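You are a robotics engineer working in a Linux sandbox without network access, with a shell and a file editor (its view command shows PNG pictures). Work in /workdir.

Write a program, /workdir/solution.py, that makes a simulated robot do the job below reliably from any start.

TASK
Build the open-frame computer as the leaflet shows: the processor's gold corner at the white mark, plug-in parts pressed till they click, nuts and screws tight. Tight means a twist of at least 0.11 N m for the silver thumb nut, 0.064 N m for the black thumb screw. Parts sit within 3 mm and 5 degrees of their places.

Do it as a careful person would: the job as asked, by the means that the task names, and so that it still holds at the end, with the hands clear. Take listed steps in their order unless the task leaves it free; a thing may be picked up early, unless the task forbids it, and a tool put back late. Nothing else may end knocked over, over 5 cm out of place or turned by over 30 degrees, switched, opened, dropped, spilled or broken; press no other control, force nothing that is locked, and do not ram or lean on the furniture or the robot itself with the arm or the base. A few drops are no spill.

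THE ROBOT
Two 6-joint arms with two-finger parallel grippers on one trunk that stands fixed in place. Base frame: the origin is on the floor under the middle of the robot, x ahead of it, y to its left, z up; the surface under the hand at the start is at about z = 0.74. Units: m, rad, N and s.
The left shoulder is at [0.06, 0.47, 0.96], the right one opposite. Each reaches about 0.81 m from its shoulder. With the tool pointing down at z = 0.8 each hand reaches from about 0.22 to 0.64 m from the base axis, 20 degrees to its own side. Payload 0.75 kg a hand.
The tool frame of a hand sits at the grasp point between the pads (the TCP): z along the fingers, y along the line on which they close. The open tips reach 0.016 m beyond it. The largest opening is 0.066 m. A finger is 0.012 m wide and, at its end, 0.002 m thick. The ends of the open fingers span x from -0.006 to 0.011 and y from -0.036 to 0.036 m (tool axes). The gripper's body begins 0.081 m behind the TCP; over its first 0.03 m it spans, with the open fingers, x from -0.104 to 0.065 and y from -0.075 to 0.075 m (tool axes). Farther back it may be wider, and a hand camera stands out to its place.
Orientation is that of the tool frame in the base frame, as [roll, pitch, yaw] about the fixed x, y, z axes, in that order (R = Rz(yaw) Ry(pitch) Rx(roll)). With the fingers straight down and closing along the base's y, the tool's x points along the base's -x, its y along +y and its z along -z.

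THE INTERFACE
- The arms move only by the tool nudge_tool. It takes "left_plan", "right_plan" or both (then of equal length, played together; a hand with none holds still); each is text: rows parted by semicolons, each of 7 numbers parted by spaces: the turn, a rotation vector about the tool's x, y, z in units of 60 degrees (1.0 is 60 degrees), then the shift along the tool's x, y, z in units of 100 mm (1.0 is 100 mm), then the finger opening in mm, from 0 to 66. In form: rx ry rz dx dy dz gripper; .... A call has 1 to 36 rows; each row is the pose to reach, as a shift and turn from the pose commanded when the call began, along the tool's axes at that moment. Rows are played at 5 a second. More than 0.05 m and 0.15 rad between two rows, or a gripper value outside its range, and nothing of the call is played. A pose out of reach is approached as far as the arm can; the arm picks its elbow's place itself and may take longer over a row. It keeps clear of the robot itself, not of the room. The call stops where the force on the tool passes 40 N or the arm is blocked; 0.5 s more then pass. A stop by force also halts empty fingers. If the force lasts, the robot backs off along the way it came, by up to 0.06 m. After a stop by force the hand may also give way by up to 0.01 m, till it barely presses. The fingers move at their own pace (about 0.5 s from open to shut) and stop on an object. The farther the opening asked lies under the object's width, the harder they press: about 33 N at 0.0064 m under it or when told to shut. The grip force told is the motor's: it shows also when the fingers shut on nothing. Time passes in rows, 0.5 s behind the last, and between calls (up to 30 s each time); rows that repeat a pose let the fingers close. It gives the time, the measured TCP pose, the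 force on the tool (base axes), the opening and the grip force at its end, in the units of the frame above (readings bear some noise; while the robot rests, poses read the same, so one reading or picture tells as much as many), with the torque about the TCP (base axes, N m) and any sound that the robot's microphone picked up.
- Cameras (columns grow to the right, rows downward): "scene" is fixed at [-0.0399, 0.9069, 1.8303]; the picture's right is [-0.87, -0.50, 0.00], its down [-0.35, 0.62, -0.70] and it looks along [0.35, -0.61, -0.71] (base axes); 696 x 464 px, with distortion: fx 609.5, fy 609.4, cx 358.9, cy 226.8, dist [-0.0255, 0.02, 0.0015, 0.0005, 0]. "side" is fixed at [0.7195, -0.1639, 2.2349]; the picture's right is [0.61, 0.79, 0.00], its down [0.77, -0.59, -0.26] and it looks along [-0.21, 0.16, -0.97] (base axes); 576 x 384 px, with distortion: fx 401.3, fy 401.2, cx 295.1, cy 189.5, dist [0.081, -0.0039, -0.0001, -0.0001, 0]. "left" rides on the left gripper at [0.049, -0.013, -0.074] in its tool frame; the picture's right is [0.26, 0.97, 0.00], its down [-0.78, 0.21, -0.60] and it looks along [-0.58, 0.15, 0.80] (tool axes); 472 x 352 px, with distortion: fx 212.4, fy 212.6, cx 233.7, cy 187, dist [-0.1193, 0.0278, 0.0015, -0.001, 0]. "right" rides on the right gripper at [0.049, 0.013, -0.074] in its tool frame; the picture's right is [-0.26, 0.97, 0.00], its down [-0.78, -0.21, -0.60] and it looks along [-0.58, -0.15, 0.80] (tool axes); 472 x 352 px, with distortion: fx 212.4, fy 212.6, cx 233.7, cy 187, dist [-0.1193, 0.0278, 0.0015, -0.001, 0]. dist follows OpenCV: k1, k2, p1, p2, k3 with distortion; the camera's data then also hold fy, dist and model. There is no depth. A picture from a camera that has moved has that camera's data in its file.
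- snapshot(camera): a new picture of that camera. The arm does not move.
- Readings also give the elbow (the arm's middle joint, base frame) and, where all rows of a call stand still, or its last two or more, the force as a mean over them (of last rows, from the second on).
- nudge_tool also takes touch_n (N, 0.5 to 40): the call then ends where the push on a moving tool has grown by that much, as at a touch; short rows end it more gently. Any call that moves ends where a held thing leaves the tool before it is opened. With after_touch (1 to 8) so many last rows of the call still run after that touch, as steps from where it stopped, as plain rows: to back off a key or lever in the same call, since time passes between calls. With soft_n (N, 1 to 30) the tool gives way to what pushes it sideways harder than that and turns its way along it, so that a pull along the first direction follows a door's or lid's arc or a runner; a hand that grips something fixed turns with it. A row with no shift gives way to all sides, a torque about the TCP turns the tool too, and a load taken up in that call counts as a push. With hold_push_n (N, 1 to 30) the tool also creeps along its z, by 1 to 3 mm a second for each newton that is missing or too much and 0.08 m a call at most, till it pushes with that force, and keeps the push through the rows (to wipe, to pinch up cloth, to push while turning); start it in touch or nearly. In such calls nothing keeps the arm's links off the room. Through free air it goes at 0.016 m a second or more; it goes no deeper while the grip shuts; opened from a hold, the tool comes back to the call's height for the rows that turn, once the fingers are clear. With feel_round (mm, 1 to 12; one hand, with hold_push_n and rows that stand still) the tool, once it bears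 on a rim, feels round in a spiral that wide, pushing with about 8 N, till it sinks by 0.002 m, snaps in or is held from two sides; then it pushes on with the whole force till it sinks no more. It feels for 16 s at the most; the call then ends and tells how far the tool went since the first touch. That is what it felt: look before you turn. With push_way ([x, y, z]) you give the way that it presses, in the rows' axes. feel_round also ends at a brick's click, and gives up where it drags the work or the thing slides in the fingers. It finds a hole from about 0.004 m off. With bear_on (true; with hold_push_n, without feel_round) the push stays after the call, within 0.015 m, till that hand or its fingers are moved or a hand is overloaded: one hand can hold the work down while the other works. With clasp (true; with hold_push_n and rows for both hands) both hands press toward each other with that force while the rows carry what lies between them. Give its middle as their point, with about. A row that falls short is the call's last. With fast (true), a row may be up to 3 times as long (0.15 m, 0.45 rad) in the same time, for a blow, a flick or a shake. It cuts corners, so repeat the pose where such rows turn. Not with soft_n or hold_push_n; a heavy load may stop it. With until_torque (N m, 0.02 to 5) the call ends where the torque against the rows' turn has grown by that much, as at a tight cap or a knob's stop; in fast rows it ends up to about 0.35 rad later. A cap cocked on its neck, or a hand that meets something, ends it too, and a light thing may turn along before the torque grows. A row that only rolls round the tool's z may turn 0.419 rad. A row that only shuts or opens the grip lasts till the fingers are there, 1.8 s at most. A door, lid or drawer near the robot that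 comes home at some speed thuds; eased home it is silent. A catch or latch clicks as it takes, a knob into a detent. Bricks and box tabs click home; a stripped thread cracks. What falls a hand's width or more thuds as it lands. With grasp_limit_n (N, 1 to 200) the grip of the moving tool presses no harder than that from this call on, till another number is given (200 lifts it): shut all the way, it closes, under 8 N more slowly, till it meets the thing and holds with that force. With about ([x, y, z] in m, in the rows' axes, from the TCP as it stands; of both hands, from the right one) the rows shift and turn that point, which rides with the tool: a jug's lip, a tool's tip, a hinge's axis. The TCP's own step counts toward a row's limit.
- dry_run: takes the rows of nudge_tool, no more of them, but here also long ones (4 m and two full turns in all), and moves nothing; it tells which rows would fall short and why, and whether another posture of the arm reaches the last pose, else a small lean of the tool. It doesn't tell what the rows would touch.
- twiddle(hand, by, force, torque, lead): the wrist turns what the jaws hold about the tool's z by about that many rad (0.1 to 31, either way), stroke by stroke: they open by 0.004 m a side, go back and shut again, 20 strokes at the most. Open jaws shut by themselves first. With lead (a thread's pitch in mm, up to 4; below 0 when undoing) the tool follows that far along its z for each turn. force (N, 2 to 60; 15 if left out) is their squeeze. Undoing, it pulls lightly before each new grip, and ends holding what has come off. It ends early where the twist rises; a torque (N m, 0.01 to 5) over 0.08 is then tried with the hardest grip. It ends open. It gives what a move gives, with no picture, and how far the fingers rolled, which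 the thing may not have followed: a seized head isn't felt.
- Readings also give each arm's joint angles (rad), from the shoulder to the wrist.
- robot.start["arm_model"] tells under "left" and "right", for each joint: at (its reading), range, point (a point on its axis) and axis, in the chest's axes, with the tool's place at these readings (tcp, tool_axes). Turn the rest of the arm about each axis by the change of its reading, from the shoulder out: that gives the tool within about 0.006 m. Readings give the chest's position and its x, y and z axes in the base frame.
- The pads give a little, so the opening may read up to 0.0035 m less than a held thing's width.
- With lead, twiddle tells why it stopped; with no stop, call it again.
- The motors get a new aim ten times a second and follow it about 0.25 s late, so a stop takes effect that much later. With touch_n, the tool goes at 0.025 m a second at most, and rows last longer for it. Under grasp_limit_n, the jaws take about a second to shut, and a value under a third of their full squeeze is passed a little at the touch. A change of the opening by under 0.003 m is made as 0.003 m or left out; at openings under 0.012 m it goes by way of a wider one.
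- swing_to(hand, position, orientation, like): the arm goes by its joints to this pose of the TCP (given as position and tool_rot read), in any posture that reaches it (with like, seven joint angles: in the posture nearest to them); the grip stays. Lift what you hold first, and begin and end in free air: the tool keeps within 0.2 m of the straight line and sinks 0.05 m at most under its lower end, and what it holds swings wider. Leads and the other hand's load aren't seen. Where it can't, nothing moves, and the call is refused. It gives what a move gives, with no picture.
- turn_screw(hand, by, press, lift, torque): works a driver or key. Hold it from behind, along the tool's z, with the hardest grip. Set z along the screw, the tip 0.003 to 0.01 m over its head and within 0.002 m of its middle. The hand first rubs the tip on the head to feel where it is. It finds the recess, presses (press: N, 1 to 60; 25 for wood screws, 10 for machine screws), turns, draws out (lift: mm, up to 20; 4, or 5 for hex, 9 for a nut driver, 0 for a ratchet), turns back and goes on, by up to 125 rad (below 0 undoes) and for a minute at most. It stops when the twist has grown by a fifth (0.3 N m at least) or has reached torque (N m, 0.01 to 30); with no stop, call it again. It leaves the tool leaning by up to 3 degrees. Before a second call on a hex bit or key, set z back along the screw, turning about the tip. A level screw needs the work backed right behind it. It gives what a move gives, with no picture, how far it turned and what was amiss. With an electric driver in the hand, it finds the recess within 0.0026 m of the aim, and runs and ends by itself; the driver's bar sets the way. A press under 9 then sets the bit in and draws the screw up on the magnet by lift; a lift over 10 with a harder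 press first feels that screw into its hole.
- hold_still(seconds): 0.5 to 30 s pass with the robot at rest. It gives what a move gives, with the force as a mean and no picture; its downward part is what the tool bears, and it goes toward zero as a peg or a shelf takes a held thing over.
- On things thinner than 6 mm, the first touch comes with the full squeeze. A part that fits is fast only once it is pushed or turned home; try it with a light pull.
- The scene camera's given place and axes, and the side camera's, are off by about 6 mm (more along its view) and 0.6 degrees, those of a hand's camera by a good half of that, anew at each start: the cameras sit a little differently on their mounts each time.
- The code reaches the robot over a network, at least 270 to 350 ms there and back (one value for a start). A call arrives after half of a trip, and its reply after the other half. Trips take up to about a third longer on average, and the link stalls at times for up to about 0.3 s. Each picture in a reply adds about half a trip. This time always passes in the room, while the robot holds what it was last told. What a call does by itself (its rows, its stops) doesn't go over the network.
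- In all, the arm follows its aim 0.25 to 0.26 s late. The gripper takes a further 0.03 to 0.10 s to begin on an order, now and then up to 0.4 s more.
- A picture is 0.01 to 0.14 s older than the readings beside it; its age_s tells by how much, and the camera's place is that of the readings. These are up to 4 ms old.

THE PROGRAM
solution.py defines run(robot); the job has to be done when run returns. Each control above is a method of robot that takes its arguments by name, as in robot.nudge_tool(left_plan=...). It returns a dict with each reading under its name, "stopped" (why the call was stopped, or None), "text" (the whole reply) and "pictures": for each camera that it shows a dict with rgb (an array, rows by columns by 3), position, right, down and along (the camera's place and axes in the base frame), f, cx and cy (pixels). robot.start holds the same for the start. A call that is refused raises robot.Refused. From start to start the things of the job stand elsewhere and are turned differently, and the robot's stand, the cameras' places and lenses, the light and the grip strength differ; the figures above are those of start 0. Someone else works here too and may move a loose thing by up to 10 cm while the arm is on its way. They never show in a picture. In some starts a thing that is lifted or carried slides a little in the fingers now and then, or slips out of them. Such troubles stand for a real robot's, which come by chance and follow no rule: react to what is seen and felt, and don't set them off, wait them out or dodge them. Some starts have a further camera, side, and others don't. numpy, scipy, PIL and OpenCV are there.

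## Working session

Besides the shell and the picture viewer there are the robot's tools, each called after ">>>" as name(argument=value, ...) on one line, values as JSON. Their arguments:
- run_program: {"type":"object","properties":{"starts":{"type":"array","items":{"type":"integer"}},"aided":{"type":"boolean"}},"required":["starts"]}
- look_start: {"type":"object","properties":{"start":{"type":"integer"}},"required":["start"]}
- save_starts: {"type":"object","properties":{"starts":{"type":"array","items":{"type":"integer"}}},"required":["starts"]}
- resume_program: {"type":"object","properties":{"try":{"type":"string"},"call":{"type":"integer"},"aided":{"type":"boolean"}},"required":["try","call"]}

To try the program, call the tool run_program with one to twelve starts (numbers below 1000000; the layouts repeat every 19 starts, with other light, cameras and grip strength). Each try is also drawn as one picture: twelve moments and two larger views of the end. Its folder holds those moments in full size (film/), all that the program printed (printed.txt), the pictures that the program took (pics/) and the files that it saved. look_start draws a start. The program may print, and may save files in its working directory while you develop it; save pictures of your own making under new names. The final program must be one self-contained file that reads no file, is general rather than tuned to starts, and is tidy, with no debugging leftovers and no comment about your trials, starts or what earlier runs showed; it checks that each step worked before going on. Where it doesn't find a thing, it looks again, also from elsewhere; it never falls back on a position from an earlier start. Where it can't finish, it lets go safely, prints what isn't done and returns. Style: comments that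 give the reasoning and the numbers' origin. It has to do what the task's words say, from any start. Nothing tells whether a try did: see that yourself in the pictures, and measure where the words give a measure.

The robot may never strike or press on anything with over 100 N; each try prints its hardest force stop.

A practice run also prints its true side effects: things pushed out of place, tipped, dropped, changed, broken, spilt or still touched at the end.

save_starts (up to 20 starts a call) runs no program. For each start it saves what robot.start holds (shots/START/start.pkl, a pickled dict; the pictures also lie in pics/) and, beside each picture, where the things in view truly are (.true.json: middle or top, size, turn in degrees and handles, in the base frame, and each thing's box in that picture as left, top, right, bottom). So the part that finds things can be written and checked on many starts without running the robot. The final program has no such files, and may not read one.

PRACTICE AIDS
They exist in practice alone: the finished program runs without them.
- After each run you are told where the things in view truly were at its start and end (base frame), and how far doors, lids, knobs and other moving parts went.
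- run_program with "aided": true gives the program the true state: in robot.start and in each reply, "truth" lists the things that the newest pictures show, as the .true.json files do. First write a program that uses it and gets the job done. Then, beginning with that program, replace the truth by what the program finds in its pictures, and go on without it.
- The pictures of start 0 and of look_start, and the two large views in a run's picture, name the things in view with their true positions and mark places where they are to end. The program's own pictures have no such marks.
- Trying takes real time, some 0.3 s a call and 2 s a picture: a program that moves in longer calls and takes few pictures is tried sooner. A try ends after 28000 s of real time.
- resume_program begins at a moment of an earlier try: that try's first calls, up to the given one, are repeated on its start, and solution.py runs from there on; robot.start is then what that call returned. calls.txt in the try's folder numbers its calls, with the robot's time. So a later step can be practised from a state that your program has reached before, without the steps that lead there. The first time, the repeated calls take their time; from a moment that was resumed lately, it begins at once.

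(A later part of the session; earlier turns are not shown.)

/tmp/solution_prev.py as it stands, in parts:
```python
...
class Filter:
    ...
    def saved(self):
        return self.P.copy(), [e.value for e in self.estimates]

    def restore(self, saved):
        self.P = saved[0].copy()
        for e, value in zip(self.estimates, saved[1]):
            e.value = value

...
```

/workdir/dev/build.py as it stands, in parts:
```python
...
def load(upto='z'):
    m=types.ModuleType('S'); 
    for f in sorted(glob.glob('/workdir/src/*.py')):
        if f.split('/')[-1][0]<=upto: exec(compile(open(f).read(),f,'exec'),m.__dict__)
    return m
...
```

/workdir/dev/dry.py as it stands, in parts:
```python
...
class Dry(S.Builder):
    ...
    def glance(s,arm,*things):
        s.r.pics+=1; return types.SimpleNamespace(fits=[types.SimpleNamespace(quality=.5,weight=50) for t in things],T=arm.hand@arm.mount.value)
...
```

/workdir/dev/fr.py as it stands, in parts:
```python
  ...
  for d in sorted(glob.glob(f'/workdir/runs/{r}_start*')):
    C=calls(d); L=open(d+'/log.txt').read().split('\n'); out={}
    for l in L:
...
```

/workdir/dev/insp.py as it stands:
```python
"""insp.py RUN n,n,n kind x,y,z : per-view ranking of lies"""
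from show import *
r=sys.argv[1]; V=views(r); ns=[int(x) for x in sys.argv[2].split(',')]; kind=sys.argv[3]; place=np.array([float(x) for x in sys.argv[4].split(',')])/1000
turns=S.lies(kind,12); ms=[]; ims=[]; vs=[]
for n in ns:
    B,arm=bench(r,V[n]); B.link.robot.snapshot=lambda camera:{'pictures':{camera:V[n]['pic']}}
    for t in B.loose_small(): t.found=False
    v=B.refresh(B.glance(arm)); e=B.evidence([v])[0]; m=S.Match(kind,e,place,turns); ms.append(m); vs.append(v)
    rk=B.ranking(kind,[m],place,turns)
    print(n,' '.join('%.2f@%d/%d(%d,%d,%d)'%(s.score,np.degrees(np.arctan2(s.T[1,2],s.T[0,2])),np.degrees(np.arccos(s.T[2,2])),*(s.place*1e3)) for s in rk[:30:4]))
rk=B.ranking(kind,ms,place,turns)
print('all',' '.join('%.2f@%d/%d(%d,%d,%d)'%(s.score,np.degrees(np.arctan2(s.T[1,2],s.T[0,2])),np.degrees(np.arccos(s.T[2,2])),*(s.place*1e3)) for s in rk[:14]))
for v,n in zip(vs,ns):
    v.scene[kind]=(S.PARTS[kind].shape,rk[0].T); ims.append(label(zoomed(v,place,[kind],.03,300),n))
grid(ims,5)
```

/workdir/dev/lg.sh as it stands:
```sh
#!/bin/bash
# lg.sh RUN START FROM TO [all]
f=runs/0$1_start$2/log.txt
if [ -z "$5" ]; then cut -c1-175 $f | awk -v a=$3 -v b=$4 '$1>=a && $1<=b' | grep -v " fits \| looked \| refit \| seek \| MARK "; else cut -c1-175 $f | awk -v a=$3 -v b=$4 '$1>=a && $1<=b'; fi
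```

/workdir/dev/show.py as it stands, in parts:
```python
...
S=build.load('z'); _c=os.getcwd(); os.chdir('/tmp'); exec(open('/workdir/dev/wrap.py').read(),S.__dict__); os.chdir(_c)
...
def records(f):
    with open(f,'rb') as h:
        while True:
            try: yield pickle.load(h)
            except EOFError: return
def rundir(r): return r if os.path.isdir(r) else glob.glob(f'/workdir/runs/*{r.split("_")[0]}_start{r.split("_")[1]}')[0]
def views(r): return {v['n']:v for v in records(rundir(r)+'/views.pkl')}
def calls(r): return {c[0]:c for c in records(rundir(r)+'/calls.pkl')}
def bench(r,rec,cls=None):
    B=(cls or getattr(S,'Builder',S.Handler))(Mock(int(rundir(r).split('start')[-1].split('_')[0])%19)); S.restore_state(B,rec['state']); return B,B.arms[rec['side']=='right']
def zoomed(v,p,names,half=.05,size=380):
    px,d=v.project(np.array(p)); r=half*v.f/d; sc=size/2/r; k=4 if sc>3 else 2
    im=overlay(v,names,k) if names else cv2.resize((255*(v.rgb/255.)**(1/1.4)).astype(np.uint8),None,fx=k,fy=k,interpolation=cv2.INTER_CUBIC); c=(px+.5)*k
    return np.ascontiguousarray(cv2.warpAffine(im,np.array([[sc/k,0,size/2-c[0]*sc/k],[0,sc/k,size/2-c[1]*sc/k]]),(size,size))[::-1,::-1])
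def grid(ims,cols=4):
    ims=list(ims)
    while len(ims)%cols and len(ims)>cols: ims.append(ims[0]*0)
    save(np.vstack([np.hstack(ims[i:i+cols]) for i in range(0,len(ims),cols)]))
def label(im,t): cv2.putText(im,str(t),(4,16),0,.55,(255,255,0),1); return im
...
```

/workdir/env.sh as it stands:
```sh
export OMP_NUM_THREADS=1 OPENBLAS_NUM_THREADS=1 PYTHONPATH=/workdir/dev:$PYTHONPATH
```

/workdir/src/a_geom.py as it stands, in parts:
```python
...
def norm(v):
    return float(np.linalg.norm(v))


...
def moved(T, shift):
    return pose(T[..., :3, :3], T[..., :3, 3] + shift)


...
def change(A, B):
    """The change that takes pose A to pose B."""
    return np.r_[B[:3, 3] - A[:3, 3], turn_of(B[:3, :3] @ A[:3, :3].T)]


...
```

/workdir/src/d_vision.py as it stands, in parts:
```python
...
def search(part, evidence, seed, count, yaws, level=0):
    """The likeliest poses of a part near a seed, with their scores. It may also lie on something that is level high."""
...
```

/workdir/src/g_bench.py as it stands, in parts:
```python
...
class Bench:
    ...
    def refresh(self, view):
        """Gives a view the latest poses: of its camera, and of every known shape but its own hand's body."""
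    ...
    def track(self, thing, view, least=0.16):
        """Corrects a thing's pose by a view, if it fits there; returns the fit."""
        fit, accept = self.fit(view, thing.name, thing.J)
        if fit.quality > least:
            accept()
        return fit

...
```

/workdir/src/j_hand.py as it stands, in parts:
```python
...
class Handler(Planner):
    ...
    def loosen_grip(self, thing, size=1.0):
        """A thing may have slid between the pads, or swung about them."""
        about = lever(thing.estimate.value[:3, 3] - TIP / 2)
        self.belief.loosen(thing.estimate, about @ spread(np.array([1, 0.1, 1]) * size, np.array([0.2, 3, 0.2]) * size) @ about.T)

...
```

View /tmp/a.png

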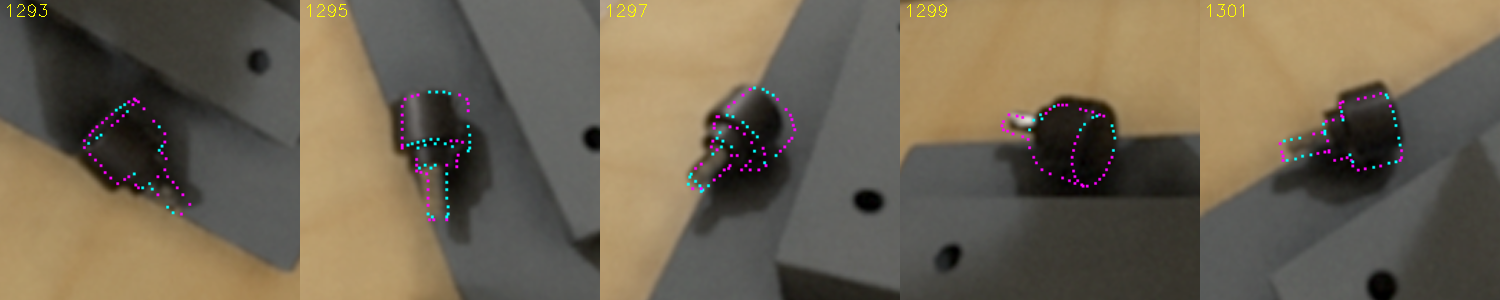

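```bash
cd /workdir; . ./env.sh; cd dev; sed -i 's/^turns=S.lies/S.Match.SHIFT=int(os.environ.get("SH",11)); turns=S.lies/' insp.py; SH=17 timeout 200 python3 insp.py 30_176 1293,1295,1297,1299,1301 screw 289,-478,752 | tail -1;  cat ../src/d_vision.py | sed -n '/^class Edges/,/^class Fit/p'; ls
```

```text
all 0.49@72/90(287,-476,752) 0.49@84/90(286,-476,752) 0.46@59/90(290,-477,752) 0.45@-59/90(290,-481,752) 0.43@-48/90(291,-482,752) 0.42@-72/90(290,-480,752) 0.41@48/90(291,-479,752) 0.41@96/90(286,-477,752) 0.39@-36/90(292,-479,752) 0.39@-84/90(288,-482,752) 0.38@-23/90(293,-478,752) 0.37@36/90(292,-480,752) 0.37@108/90(286,-475,752) 0.34@24/90(290,-480,752)
class Edges:
    """The visible edge points of one thing, each with how well the picture fits at offsets across it."""
    HALF, RANGE = 6, 16  # samples on each side: of the expected profile, of the search

    def __init__(self, view, name, T, step, most=700):
        shape = view.scene[name][0]
        scene = {**view.scene, name: (shape, T)}
        self.step = step
        facing = np.einsum('nkd,nd->nk', shape.edge_faces, apply(inv(T), view.T[:3, 3]) - shape.edge_point) > 0
        sharp = (shape.edge_faces[:, 0] * shape.edge_faces[:, 1]).sum(1) < 0.85
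        k = np.nonzero(np.where(sharp, facing.any(1), facing[:, 0] != facing[:, 1]))[0]
        points = apply(T, shape.edge_point[k])
        pixels, depth = view.project(points)
        along = view.project(points + shape.edge_step[k] @ T[:3, :3].T)[0] - pixels
        length = np.linalg.norm(along, axis=1) * (view.inside(pixels) & (depth > 0.02))
        pitch = max(3, 2 * step, length.sum() / (2.5 * most))
        keep = np.nonzero(shape.edge_rank[k] < length / pitch)[0]
        seen = view.cast(pixels[keep], scene)[0] > depth[keep] - 0.7 * MM
        keep = keep[seen]
        along = along[keep] / length[keep, None]
        across = along[:, ::-1] * [1, -1]

        offsets = (np.arange(2 * self.HALF) - self.HALF + 0.5) * step
        far, thing, material, normal = view.cast(pixels[keep, None] + offsets[:, None] * across[:, None], scene)
        own = thing == list(scene).index(name)
        a, b = self.HALF - 1, self.HALF
        same = material[:, a] == material[:, b]
        real = (own[:, a] | own[:, b]) & ~(same & ((normal[:, a] * normal[:, b]).sum(1) > 0.9))
        # Where a hand passes in front, its rough outline could be taken for the thing's.
        real &= ~(~own & (material == MATERIAL['hand']) & (far < depth[keep, None] + 3 * MM)).any(1)
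        keep, along, across = keep[real], along[real], across[real]
        self.index, self.pixels, self.across = k[keep], pixels[keep], across
        self.count = len(keep)
        if self.count == 0:
            return
        # An edge counts by the contrast that it should have; a faint one may show either way round.
        expected = shaded(material[real], normal[real])
        contrast = np.linalg.norm(expected[:, b] - expected[:, a], axis=1)
        self.unsure = (same | SHINY[material[:, a]] | SHINY[material[:, b]])[real]
        self.unsure |= np.abs(expected[:, b, 0] - expected[:, a, 0]) < 0.3
        self.weight = np.clip(contrast / 0.7, 0.2, 1) * np.where(same[real], 0.5, 1)
        self.match(view, along, expected)

        # Pixels across the edge for each metre that the point moves, then for each change of the pose.
        flat = (self.pixels - view.middle) / view.f
        self.pull = np.c_[across, -(across * flat).sum(1)] @ view.T[:3, :3].T * (view.f / depth[keep, None])
        self.J = np.c_[self.pull, np.cross(points[keep] - T[:3, 3], self.pull)]

    def match(self, view, along, expected):
        """Correlates the expected change of colour across each edge with the picture's, at every offset."""
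        step, reach = self.step, self.HALF + self.RANGE
        offsets = (np.arange(2 * reach) - reach + 0.5) * step
        line = self.pixels[:, None] + offsets[:, None] * self.across[:, None]
        image = cv2.GaussianBlur(view.image, (0, 0), max(0.5, 0.8 * step))
        profile = sum(cv2.remap(image, (line + along[:, None] * s * max(1, step)).astype(np.float32), None,
                                cv2.INTER_LINEAR, borderMode=cv2.BORDER_REPLICATE) for s in (-1, 0, 1)) / 3
        slope = np.lib.stride_tricks.sliding_window_view(np.diff(profile, axis=1), 2 * self.HALF - 1, axis=1)
        taps = np.arange(2 * self.HALF - 1) - self.HALF + 1
        window, blur = np.exp(-taps ** 2 / 32), max(1, 0.95 / step)
        # The cameras blur hue about twice as much as brightness.
        wanted = np.stack([gaussian_filter1d(np.diff(expected[..., c], axis=1), max(blur, width / step), axis=1, mode='constant')
                           for c, width in enumerate((0, 1.5, 1.5))], -1)
        bump = np.exp(-taps ** 2 / (2 * blur ** 2))
        # A contrast of about 0.12 in log units is where an edge begins to stand out of the grain.
        energy = np.sqrt(np.einsum('nsct,t->ns', slope ** 2, window) + 0.12 ** 2 / (3.5 * blur))

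        def matched(channels):
            pattern = wanted[..., channels]
            return (np.einsum('nsct,ntc->ns', slope[:, :, channels], pattern * window[:, None])
                    / np.sqrt(np.einsum('ntc,t->n', pattern ** 2, window) + 0.03 ** 2)[:, None])
        # Where it is unsure which side is brighter, any step of brightness will do if the hue does not speak against it.
        hue = matched(slice(1, 3))
        loose = (slope[:, :, 0] @ (bump * window)) ** 2 / (bump ** 2 @ window) + hue * np.abs(hue)
        fit = np.maximum(matched(slice(0, 3)), np.sqrt(np.maximum(loose, 0)) * self.unsure[:, None])
        self.fit = np.clip(fit / energy, 0, 1) ** 3

        # The nearest peak of the fit for each offset, to a fraction of a sample.
        f, grid = self.fit, np.arange(2 * self.RANGE + 1)
        left, mid, right = f[:, :-2], f[:, 1:-1], f[:, 2:]
        top = (mid >= left) & (mid > right) & (mid > 0.1)
        self.peak_at = (grid[1:-1] - self.RANGE + 0.5 * (right - left) / (2 * mid - left - right + 1e-6)) * step
        self.peak = mid * top

    def score(self, changes):
        """The summed fit after each of many changes of the pose."""
        k = np.rint(changes @ self.J.T / self.step).astype(int) + self.RANGE
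        inside = (k >= 0) & (k <= 2 * self.RANGE)
        return np.where(inside, self.fit[np.arange(self.count), np.clip(k, 0, 2 * self.RANGE)], 0.1) @ self.weight

    def targets(self, offsets, width):
        """For points at these offsets: the offset of the edge that each belongs to, and how sure that is."""
        vote = self.peak * np.exp(-0.5 * np.minimum(((self.peak_at - offsets[:, None]) / width) ** 2, 60))
        best = (np.arange(self.count), vote.argmax(1))
        return self.peak_at[best], vote[best] * self.weight


class Fit:
arm0.py
build.py
cam.py
cam2.py
crop.py
d2.py
d3.py
dry.py
ds
ds.py
dsum.py
e1.py
e2.py
e3.py
e4.py
e5.py
ed.py
fing.py
fing2.py
fing3.py
fitm.py
fr.py
ident.py
insp.py
kin.py
ko.py
lg.sh
logs.py
m
mem.py
mock.py
old
pl.py
poses.pkl
refit.py
replay.py
res.py
resume.json
s1.py
s10.py
s11.py
s2.py
s3.py
s4.py
s5.py
s6.py
s7.py
s8.py
s9.py
sagfit.py
sh.py
sheet.py
show.py
skip.json
small.py
src_bak_022
src_bak_023
src_bak_028
src_bak_029
src_bak_030
stops.py
stops2.py
t1.py
t2.py
t3.py
t4.py
t5.py
t8.py
t9.py
tie.py
top.py
tr.py
tri_nut.pkl
tri_screw.pkl
triples.py
util.py
why.py
wrap.py
x1.py
x10.py
x2.py
x3.py
x4.py
x5.py
x6.py
x7.py
x8.py
x9.py
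```

```bash
cd /workdir; . ./env.sh; dev/lg.sh 30 184 966 1003 all | cut -c1-140; cd dev; timeout 200 python3 show.py 30_184:976,979,980,982,985,993,994,1003 "screw 2,frame" 30
```

```text
966 2449 inspect screw 2 0.459 0.408 [257.4 -308.6 753.1] [0.809 -0.588 0]
966 2449 as other 0.0991
966 2449 LEG screw 2 right 1.96 True [-0.387 0.322 -0.864] [-0.002 0.866 -0.5] [0.51 -0.129 0.862] [0 -0.002 1] True 
969 2462 confirm screw 2 0.592
971 2466 fits [[0.3 49.9]]
971 2466 settle [1.6 2.3 1.9] [0.088 -0.347 -0.181]
972 2468 settle [1.2 0.1 0.4] [0.225 -0.429 -0.283]
974 2471 fits [[0.2 49.3]]
974 2471 settle [-1 -0.4 -1] [0.232 0.066 -0.023]
975 2474 shut 12.4 14
977 2475 lifted 12.4 [0.1 0 1.3 -0 0.1 0]
981 2488 looked [[0.2 23.9] [0.2 39.9]]
981 2488 over [0.4 -4.4 37.7] [-4.1 -0.4 -0.1] [0.6 0.5 0] 12.4
983 2492 fits [[0.1 36.9]]
983 2492 settle [-1.6 0.3 -3.9] [-0.361 0.329 0.129]
985 2495 fits [[0.1 38.2]]
985 2495 settle [0.1 -0.1 1.7] [0.013 -0.108 0.153]
986 2495 looked [[0.2 17.5]]
986 2495 hover [-0.2 -0.9 15.9] [-0.271 0.168 -0.171] [1.5 1.2 -1.1] 12.4
987 2499 down [0.7 -0.8 11.9] [0.078 0.07 0.141] [2.1 -1 5.8] 12.4
988 2504 ring [0.5 -0.8 11.8] [0.059 0.036 -0.378] [0.5 -0.1 4.8] 12.4
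989 2509 ring [0.5 -0.8 11.7] [0.064 0.091 -0.389] [1.2 0.6 5.5] 12.4
990 2514 ring [0.6 -0.8 11.5] [0.171 0.026 -0.504] [-5.5 -1.2 5.3] 12.4
991 2518 ring [0.6 -0.8 11.4] [-0.017 -0.148 -0.457] [-2.9 -1.2 4.9] 12.4
993 2518 looked [[0.2 14.8] [0.1 32.4]]
993 2518 seen [0.6 -2 12.4] [-1.4 -0.1 -0.5] [-2.9 -1.2 4.9] 12.4
995 2522 fits [[0.1 33.2]]
995 2522 settle [-0.4 1.8 4.6] [0.217 -0.2 0.408]
996 2525 settle [0.3 0.7 1.4] [0.022 -0.153 -0.307]
997 2525 looked [[0.2 13.8]]
997 2525 hover [-0.4 -0.8 15.6] [-0.492 0.191 0.304] [1.3 0.3 -3.3] 12.4
998 2528 down [0.9 0.7 16.9] [0.392 -0.319 0.113] [1.5 -0.9 5.2] 12.4
999 2533 ring [-0.5 -2.6 14.4] [-0.574 0.043 -0.325] [-0.6 -0.2 1.1] 12.4
1000 2538 ring [0.4 -1.4 12.6] [-0.388 0.179 -0.307] [3.7 0 2.6] 12.4
1001 2543 ring [0.1 -1.8 12.5] [-0.227 0.05 -0.361] [0.9 0.3 2.8] 12.4
1002 2548 ring [0.4 -1.5 12.5] [-0.41 -0.119 -0.198] [-3.3 -2.9 4.7] 12.4
```

View /tmp/a.png

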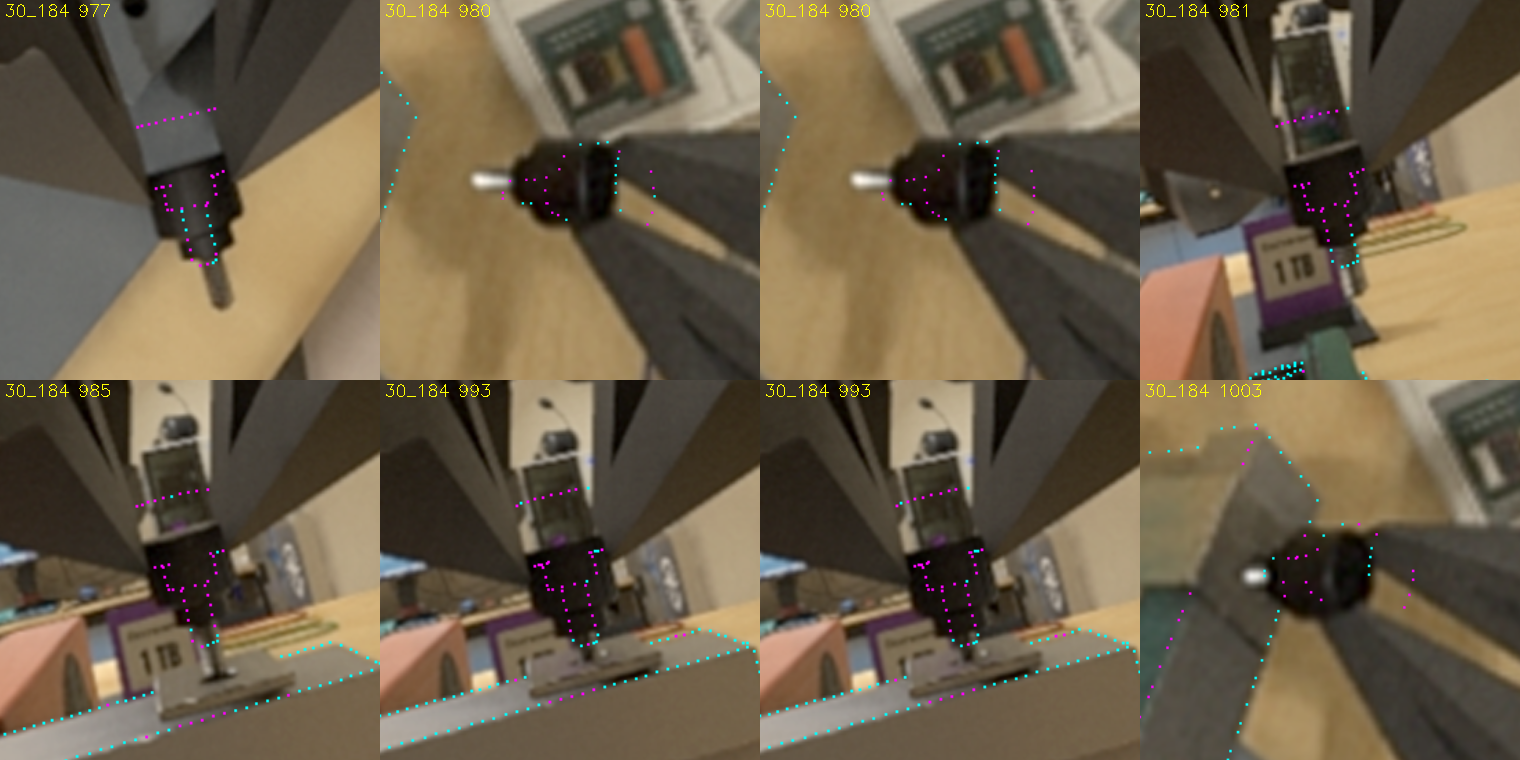

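```bash
cd /workdir; . ./env.sh; sed -n '/^class Fit/,/^class Evid/p' src/d_vision.py | head -75; grep -n "def glance" -A22 src/i_find.py; grep -n "def weigh" -A48 src/i_find.py
```

```text
class Fit:
    """The pose of one thing in one view, from a guess T with covariance cov."""
    # Neighbouring edge points err alike, so each counts as if it were good to only this many pixels.
    PIXEL = 1.6

    def __init__(self, view, name, T, cov):
        self.T, self.info, self.quality, self.weight = T, np.zeros((6, 6)), 0.0, 0.0
        prior = np.linalg.inv(cov)
        edges = Edges(view, name, T, 1.0, 300)
        if edges.count < 8:
            return
        doubt = np.sqrt(np.einsum('ni,ij,nj->n', edges.J, cov, edges.J).mean())
        steps = [s for s, least in ((3.0, 14), (2.0, 6), (1.0, 1.5)) if doubt > least] + [0.7, 0.5]
        for step in steps:
            edges = Edges(view, name, self.T, step, 400 if step >= 1 else 700)
            if edges.count < 8:
                self.T, self.info = T, np.zeros((6, 6))
                return
            so_far = change(T, self.T)
            starts = self.scatter(edges, prior, so_far) if step >= 1 else [np.zeros(6)]
            results = [self.polish(edges, prior, so_far, d) for d in starts]
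            _, d, self.info, sure = max(results, key=lambda r: r[0])
            self.T = changed(self.T, d)
        self.weight = edges.weight.sum()
        self.quality = sure.sum() / self.weight

    @staticmethod
    def scatter(edges, prior, so_far):
        """Random changes within the prior and the edges' search range; the best are starts for polishing."""
        cov = np.linalg.inv(prior + edges.J.T @ edges.J / edges.count / (0.3 * edges.RANGE * edges.step) ** 2)
        root = np.linalg.cholesky(cov)
        best = np.zeros((1, 6))
        for size in (1.2, 0.5, 0.25):
            tries = np.vstack([best, best[RANDOM.integers(len(best), size=700)]
                               + RANDOM.normal(size=(700, 6)) @ root.T * size])
            merit = edges.score(tries) - np.einsum('ni,ij,nj->n', tries + so_far, prior, tries + so_far)
            best = tries[np.argsort(-merit)[:12]]
        return [np.zeros(6), *best[:9:3]]

    def polish(self, edges, prior, so_far, d):
        for width in np.array([2.5, 2, 1.6, 1.4, 1.2, 1.2]) * max(edges.step, 0.7):
            target, sure = edges.targets(edges.J @ d, width)
            weighted = edges.J.T * sure / (self.PIXEL * max(edges.step, 1)) ** 2
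            info = weighted @ edges.J
            d = np.linalg.solve(info + prior, weighted @ target - prior @ so_far)
        return sure.sum() - (d + so_far) @ prior @ (d + so_far), d, info, sure


# ----------------------------------------------------------------------------------------------
# Finding a thing whose pose is not known: by how well its colours explain the pictures.
# ----------------------------------------------------------------------------------------------

class Evidence:
142:    def glance(self, arm, *things):
143-        """A picture from where the hand is. The fixed things in it tell where that is; then the named things are fitted."""
144-        view = self.view(arm)
145-        for name in ('frame', 'left tray', 'right tray'):
146-            if self.things[name].found:
147-                self.track_fixed(self.things[name], view)
148-        view.fits = [self.track(thing, view) for thing in things]
149-        return view
150-
151-    def look(self, target, distance, elevations=(75, 60, 45), points=None, earlier=(), arms=None, skip=None):
152-        """Looks at a place with the hand that is better placed, and from another side than in the earlier views."""
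153-        def price(cameras):
154-            ways = -cameras[:, :3, 2]
155-            return sum(2.5 * np.exp((ways @ -view.T[:3, 2] - 1) / 0.12) for view in earlier)
156-
157-        arms = arms or sorted(self.arms, key=lambda arm: norm(arm.shoulder - target))
158-        for arm, farther in itertools.product(arms, (0, 0.04, 0.1)):
159-            if not arm.held:
160-                with contextlib.suppress(Trouble):
161-                    self.clear_for(arm, target)
162-                    self.go(arm, self.viewpoint(arm, target, distance + farther, elevations, points, price, skip), arm.OPEN)
163-                    return self.glance(arm)
164-        raise Trouble('no place to look from')
88:    def weigh(self, thing, evidence, T, cov, J=None, lying=True):
89-        """Tries a pose in the views that show most of it. Its merit is mainly the share of edges that fit."""
90-        before, shape = self.belief.saved(), thing.part.shape
91-        self.put(thing, T, cov, J)
92-        seen = np.array([e.score(shape, T[None])[1][0] for e in evidence])
93-        fits = [self.track(thing, evidence[k].view, 0.1) for k in np.argsort(-seen)[:3] if seen[k] >= min(0.15 * seen.max(), 600)]
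94-        gain, pixels = np.sum([e.score(shape, (e.T @ inv(self.refresh(e.view).T) @ thing.T)[None]) for e in evidence], 0)[:, 0]
95-        edges = sum(fit.quality * fit.weight for fit in fits) / (sum(fit.weight for fit in fits) + 10)
96-        merit = edges + 0.06 * gain / (pixels + 30) - (0.1 * self.oddness(thing) if thing.part.loose and lying else 0)
97-        guess = Guess(merit, thing.T, self.belief.saved(), gain / (pixels + 30))
98-        self.belief.restore(before)
99-        thing.found = False
100-        return guess
101-
102-    def guesses(self, thing, evidence, places, count=6):
103-        """Poses near these places, the best first."""
104-        part = thing.part
105-        if part.loose:
106-            yaws, cov = np.arange(0, 360, 15), spread(0.1 * part.shape.radius / MM + 1.5, 9)
107-        else:  # These stand flat on the table and roughly face the robot.
108-            yaws, cov = np.arange(-45, 46, 15), spread(np.array([20, 20, 0.3]), np.array([0.1, 0.1, 5]))
109-        # A part that has dropped may lie on the board, whose slots and sockets are up to 26 mm high.
110-        levels = np.clip(cv2.medianBlur(self.heights(), 5)[MAP.cells(places)] - 6 * MM, 0, 20 * MM) * part.loose
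111-        found = sorted((search(part, evidence, place, count, yaws, level) for place, level in zip(places, levels)),
112-                       key=lambda poses: -poses[0][0])
113-        found = [[(score, T) for score, T in poses if part.loose or T[0, 0] > 0.6] for poses in found]
114-        poses = [T for rank, poses in enumerate(found) for _, T in poses[:max(1, count - 3 * rank)]]
115-        return sorted((self.weigh(thing, evidence, T, cov) for T in poses), key=lambda guess: -guess.merit)
116-
117-    def adopt(self, thing, guess, least):
118-        if guess.merit > least:
119-            self.belief.restore(guess.belief)
120-            thing.found = True
121-        return thing.found
122-
123-    def in_holder(self, thing):
124-        holder, local = HOLDERS[thing.name]
125-        holder = self.things[holder]
126-        return holder.T @ local, spread(1.2, 1.5), lever(holder.T[:3, :3] @ local[:3, 3]) @ holder.J
127-
128-    def track_fixed(self, thing, view):
129-        """The frame and the trays only stand on the table. One that is in plain view but does not fit has been pushed along."""
130-        fit = self.track(thing, view, 0.3)
131-        if fit.quality < 0.3 and fit.weight > 80:
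132-            before = self.belief.saved()
133-            self.belief.loosen(thing.estimate, pushed(12))
134-            again = self.track(thing, view, 0.42)
135-            self.note('refit', thing.name, fit.quality, fit.weight, again.quality, change(fit.T, again.T)[:3] / MM)
136-            if again.quality <= 0.42:
```

```bash
cd /workdir; . ./env.sh; cd dev; cat > inh.py <<'E'
"""in-hand search on the recorded lifts of nuts and screws"""
from show import *
import re
ims=[]
for d in sorted(glob.glob('/workdir/runs/030_start*')+glob.glob('/workdir/runs/028_start*'))[int(sys.argv[1])::2]:
    L=open(d+'/log.txt').read().split('\n'); name=None; todo=[]
    for l in L:
        m=re.search(r'LEG (\w+ \w+)',l)
        if m: name=m.group(1)
        if ' lifted ' in l and name[:3] in('scr','nut'): todo.append((int(l.split()[0]),name))
    V={v['n']:v for v in records(d+'/views.pkl') if v['n'] in [t[0] for t in todo]}
    for n,name in todo:
        if n not in V: continue
        B,arm=bench(d,V[n]); B.link.robot.snapshot=lambda camera:{'pictures':{camera:V[n]['pic']}}; th=B.things[name]
        if not th.arm: continue
        v=B.glance(arm); before=B.belief.saved(); res=[]; v0=th.estimate.value.copy()
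        ax=v0[:3,2]*[1,0,1]; ax=ax/np.linalg.norm(ax)
        for s in (0,-3.5,3.5,-7,7):
            th.estimate.value=S.moved(v0,ax*s*1e-3); B.loosen_grip(th,1.0); f=B.track(th,v,.1); res.append((f.quality,f.weight,th.estimate.value.copy(),B.belief.saved())); B.belief.restore(before)
        k=int(np.argmax([r[0]-.02*(i>0) for i,r in enumerate(res)])); dd=S.change(res[0][2],res[k][2])
        print(d[-12:],n,name,' '.join('%.2f'%r[0] for r in res),'w %.0f'%res[0][1],np.round(dd[:3]*1e3,1) if k else '')
        if np.linalg.norm(dd[:3])>.002 or res[k][0]<.25:
            B.belief.restore(res[k][3]); ims.append(label(zoomed(B.refresh(v),th.centre,[name],.022,250),f'{d[-3:]} {n}'))
pickle.dump(ims,open(f'/tmp/ims{sys.argv[1]}.pkl','wb'))
E
(timeout 280 python3 inh.py 0 > /tmp/d1.txt 2>&1 &); timeout 280 python3 inh.py 1 > /tmp/d2.txt 2>&1; sleep 8; cat /tmp/d1.txt /tmp/d2.txt | cut -c3-; python3 -c "
from show import *
grid((pickle.load(open('/tmp/ims0.pkl','rb'))+pickle.load(open('/tmp/ims1.pkl','rb')))[:24],6)"
```

```text
8_start133 126 nut 1 0.61 0.53 0.61 0.35 0.22 w 28 
8_start133 229 nut 2 0.64 0.55 0.67 0.18 0.18 w 28 [ 1.   0.1 -1.4]
8_start133 872 screw 1 0.51 0.47 0.51 0.09 0.09 w 26 
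8_start135 127 nut 1 0.36 0.33 0.30 0.21 0.27 w 28 
8_start135 217 nut 2 0.72 0.67 0.72 0.51 0.41 w 31 
8_start135 742 screw 1 0.49 0.48 0.48 0.13 0.09 w 37 
8_start137 125 nut 1 0.39 0.38 0.37 0.38 0.33 w 27 
8_start137 218 nut 2 0.51 0.54 0.43 0.48 0.41 w 28 [-0.9 -0.2  2. ]
8_start137 1001 screw 1 0.58 0.29 0.59 0.13 0.16 w 49 
8_start137 1023 screw 1 0.71 0.74 0.71 0.04 0.07 w 33 [-0.6 -0.1  1.1]
8_start137 1150 screw 2 0.38 0.26 0.41 0.22 0.06 w 8 [-1.3  0.1  0.6]
8_start137 1179 screw 2 0.68 0.67 0.66 0.12 0.16 w 41 
8_start142 127 nut 1 0.34 0.34 0.27 0.27 0.20 w 28 
8_start142 225 nut 2 0.53 0.47 0.55 0.11 0.10 w 32 [-0.4 -0.1  0.5]
8_start142 254 nut 2 0.48 0.45 0.09 0.45 0.10 w 21 
8_start142 308 nut 2 0.61 0.62 0.61 0.11 0.15 w 36 
8_start145 128 nut 1 0.29 0.28 0.24 0.23 0.13 w 28 
8_start145 230 nut 2 0.45 0.42 0.38 0.37 0.20 w 27 
8_start150 128 nut 1 0.38 0.37 0.37 0.30 0.24 w 26 
0_start171 130 nut 1 0.63 0.58 0.63 0.48 0.32 w 27 
0_start171 232 nut 2 0.61 0.34 0.60 0.34 0.25 w 37 
0_start171 668 screw 1 0.55 0.60 0.55 0.11 0.14 w 39 [-0.5 -0.1  0.9]
0_start171 833 screw 2 0.57 0.54 0.54 0.29 0.13 w 34 
0_start171 861 screw 2 0.66 0.70 0.66 0.05 0.07 w 34 [-1.  -0.2  1.4]
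0_start173 125 nut 1 0.63 0.57 0.62 0.44 0.50 w 31 
0_start173 221 nut 2 0.28 0.26 0.25 0.14 0.18 w 27 
0_start173 622 screw 1 0.42 0.43 0.39 0.08 0.08 w 37 
0_start173 755 screw 2 0.54 0.56 0.53 0.14 0.12 w 30 
0_start178 140 nut 1 0.20 0.20 0.20 0.22 0.18 w 27 
0_start178 281 nut 2 0.46 0.51 0.44 0.09 0.10 w 30 [-0.4  0.1  0.4]
0_start178 307 nut 2 0.43 0.19 0.43 0.12 0.06 w 24 
0_start178 879 screw 1 0.60 0.55 0.61 0.16 0.21 w 38 
0_start178 978 screw 2 0.72 0.72 0.69 0.06 0.10 w 37 
0_start181 125 nut 1 0.31 0.30 0.25 0.23 0.18 w 28 
0_start181 242 nut 2 0.58 0.64 0.57 0.21 0.14 w 34 [-0.4 -0.1  0.6]
0_start181 268 nut 2 0.51 0.48 0.49 0.03 0.11 w 21 
0_start181 739 screw 1 0.57 0.56 0.57 0.12 0.17 w 37 
0_start181 853 screw 2 0.66 0.63 0.62 0.60 0.42 w 24 
0_start184 135 nut 1 0.31 0.27 0.31 0.18 0.27 w 28 
0_start184 234 nut 2 0.34 0.34 0.35 0.33 0.25 w 33 
0_start184 869 screw 1 0.61 0.58 0.54 0.50 0.14 w 28 
0_start184 977 screw 2 0.14 0.65 0.16 0.64 0.13 w 38 [ 7.9 -0.4  1.7]
0_start188 165 nut 1 0.74 0.61 0.79 0.54 0.38 w 27 [ 0.9  0.1 -1.4]
0_start188 869 screw 1 0.56 0.28 0.56 0.26 0.24 w 43 
0_start188 893 screw 1 0.76 0.78 0.70 0.06 0.09 w 45 
0_start188 1135 screw 2 0.21 0.15 0.21 0.12 0.13 w 39 
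8_start134 129 nut 1 0.26 0.24 0.24 0.20 0.17 w 27 
8_start134 230 nut 2 0.50 0.46 0.48 0.37 0.38 w 30 
8_start134 722 screw 1 0.52 0.50 0.51 0.13 0.12 w 25 
8_start134 823 screw 2 0.61 0.58 0.55 0.55 0.45 w 21 
8_start136 127 nut 1 0.35 0.29 0.34 0.23 0.22 w 28 
8_start136 221 nut 2 0.42 0.45 0.42 0.42 0.38 w 28 [-2.6 -0.6  2.7]
8_start136 940 screw 1 0.62 0.62 0.57 0.15 0.08 w 24 
8_start136 1044 screw 2 0.68 0.62 0.62 0.62 0.49 w 20 
8_start138 132 nut 1 0.33 0.29 0.29 0.22 0.22 w 27 
8_start138 232 nut 2 0.52 0.51 0.21 0.08 0.09 w 19 
8_start138 777 screw 1 0.57 0.59 0.55 0.61 0.12 w 32 [0.1 0.  0.1]
8_start138 879 screw 2 0.63 0.61 0.58 0.05 0.06 w 46 
8_start143 144 nut 1 0.46 0.27 0.16 0.10 0.05 w 29 
8_start143 195 nut 1 0.46 0.22 0.45 0.12 0.09 w 24 
8_start143 373 nut 2 0.46 0.43 0.14 0.04 0.07 w 14 
8_start143 834 screw 1 0.74 0.60 0.72 0.41 0.67 w 19 
8_start143 997 screw 2 0.43 0.42 0.36 0.11 0.16 w 26 
8_start146 123 nut 1 0.22 0.23 0.22 0.06 0.15 w 28 
8_start146 234 nut 2 0.48 0.51 0.41 0.48 0.31 w 34 [-1.3 -0.3  2.7]
8_start151 130 nut 1 0.44 0.42 0.39 0.30 0.20 w 29 
8_start151 230 nut 2 0.51 0.50 0.53 0.10 0.18 w 25 
8_start151 258 nut 2 0.46 0.45 0.16 0.05 0.23 w 31 
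8_start151 755 screw 1 0.57 0.56 0.57 0.10 0.13 w 34 
8_start151 858 screw 2 0.54 0.54 0.13 0.53 0.13 w 38 
0_start172 131 nut 1 0.28 0.26 0.25 0.21 0.20 w 26 
0_start172 221 nut 2 0.51 0.44 0.47 0.34 0.33 w 28 
0_start172 648 screw 1 0.48 0.47 0.46 0.08 0.12 w 27 
0_start172 736 screw 2 0.74 0.62 0.70 0.59 0.56 w 21 
0_start176 173 nut 1 0.34 0.29 0.29 0.25 0.23 w 27 
0_start176 281 nut 2 0.32 0.24 0.34 0.09 0.08 w 29 
0_start176 313 nut 2 0.47 0.43 0.49 0.29 0.05 w 24 
0_start176 1190 screw 1 0.67 0.65 0.66 0.59 0.62 w 34 
0_start176 1216 screw 1 0.69 0.73 0.68 0.10 0.09 w 33 [-0.3 -0.   0.3]
0_start180 124 nut 1 0.37 0.31 0.38 0.20 0.25 w 28 
0_start180 227 nut 2 0.48 0.46 0.43 0.44 0.46 w 43 
0_start180 255 nut 2 0.39 0.28 0.16 0.16 0.08 w 22 
0_start180 1131 screw 1 0.62 0.60 0.05 0.63 0.06 w 48 
0_start180 1236 screw 2 0.60 0.66 0.61 0.04 0.08 w 37 [-0.3 -0.   0.4]
0_start183 203 nut 1 0.61 0.63 0.51 0.54 0.30 w 27 [-1.  -0.3  2. ]
0_start183 499 nut 2 0.50 0.53 0.43 0.49 0.23 w 26 [-1.  -0.3  2.2]
0_start183 1278 screw 1 0.00 0.00 0.00 0.00 0.00 w 0 
0_start183 1307 screw 1 0.67 0.72 0.66 0.03 0.11 w 33 [-0.4 -0.1  1. ]
0_start185 123 nut 1 0.76 0.72 0.75 0.59 0.45 w 33 
0_start185 258 nut 2 0.45 0.45 0.38 0.41 0.24 w 28 
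0_start185 784 screw 1 0.48 0.44 0.49 0.15 0.10 w 38 
0_start185 891 screw 2 0.75 0.74 0.62 0.64 0.39 w 22 
0_start189 221 nut 1 0.61 0.55 0.63 0.46 0.16 w 26 
0_start189 323 nut 2 0.48 0.47 0.47 0.22 0.12 w 24 
0_start189 544 nut 2 0.38 0.46 0.31 0.52 0.34 w 36 [-3.1 -0.6  6.1]
```

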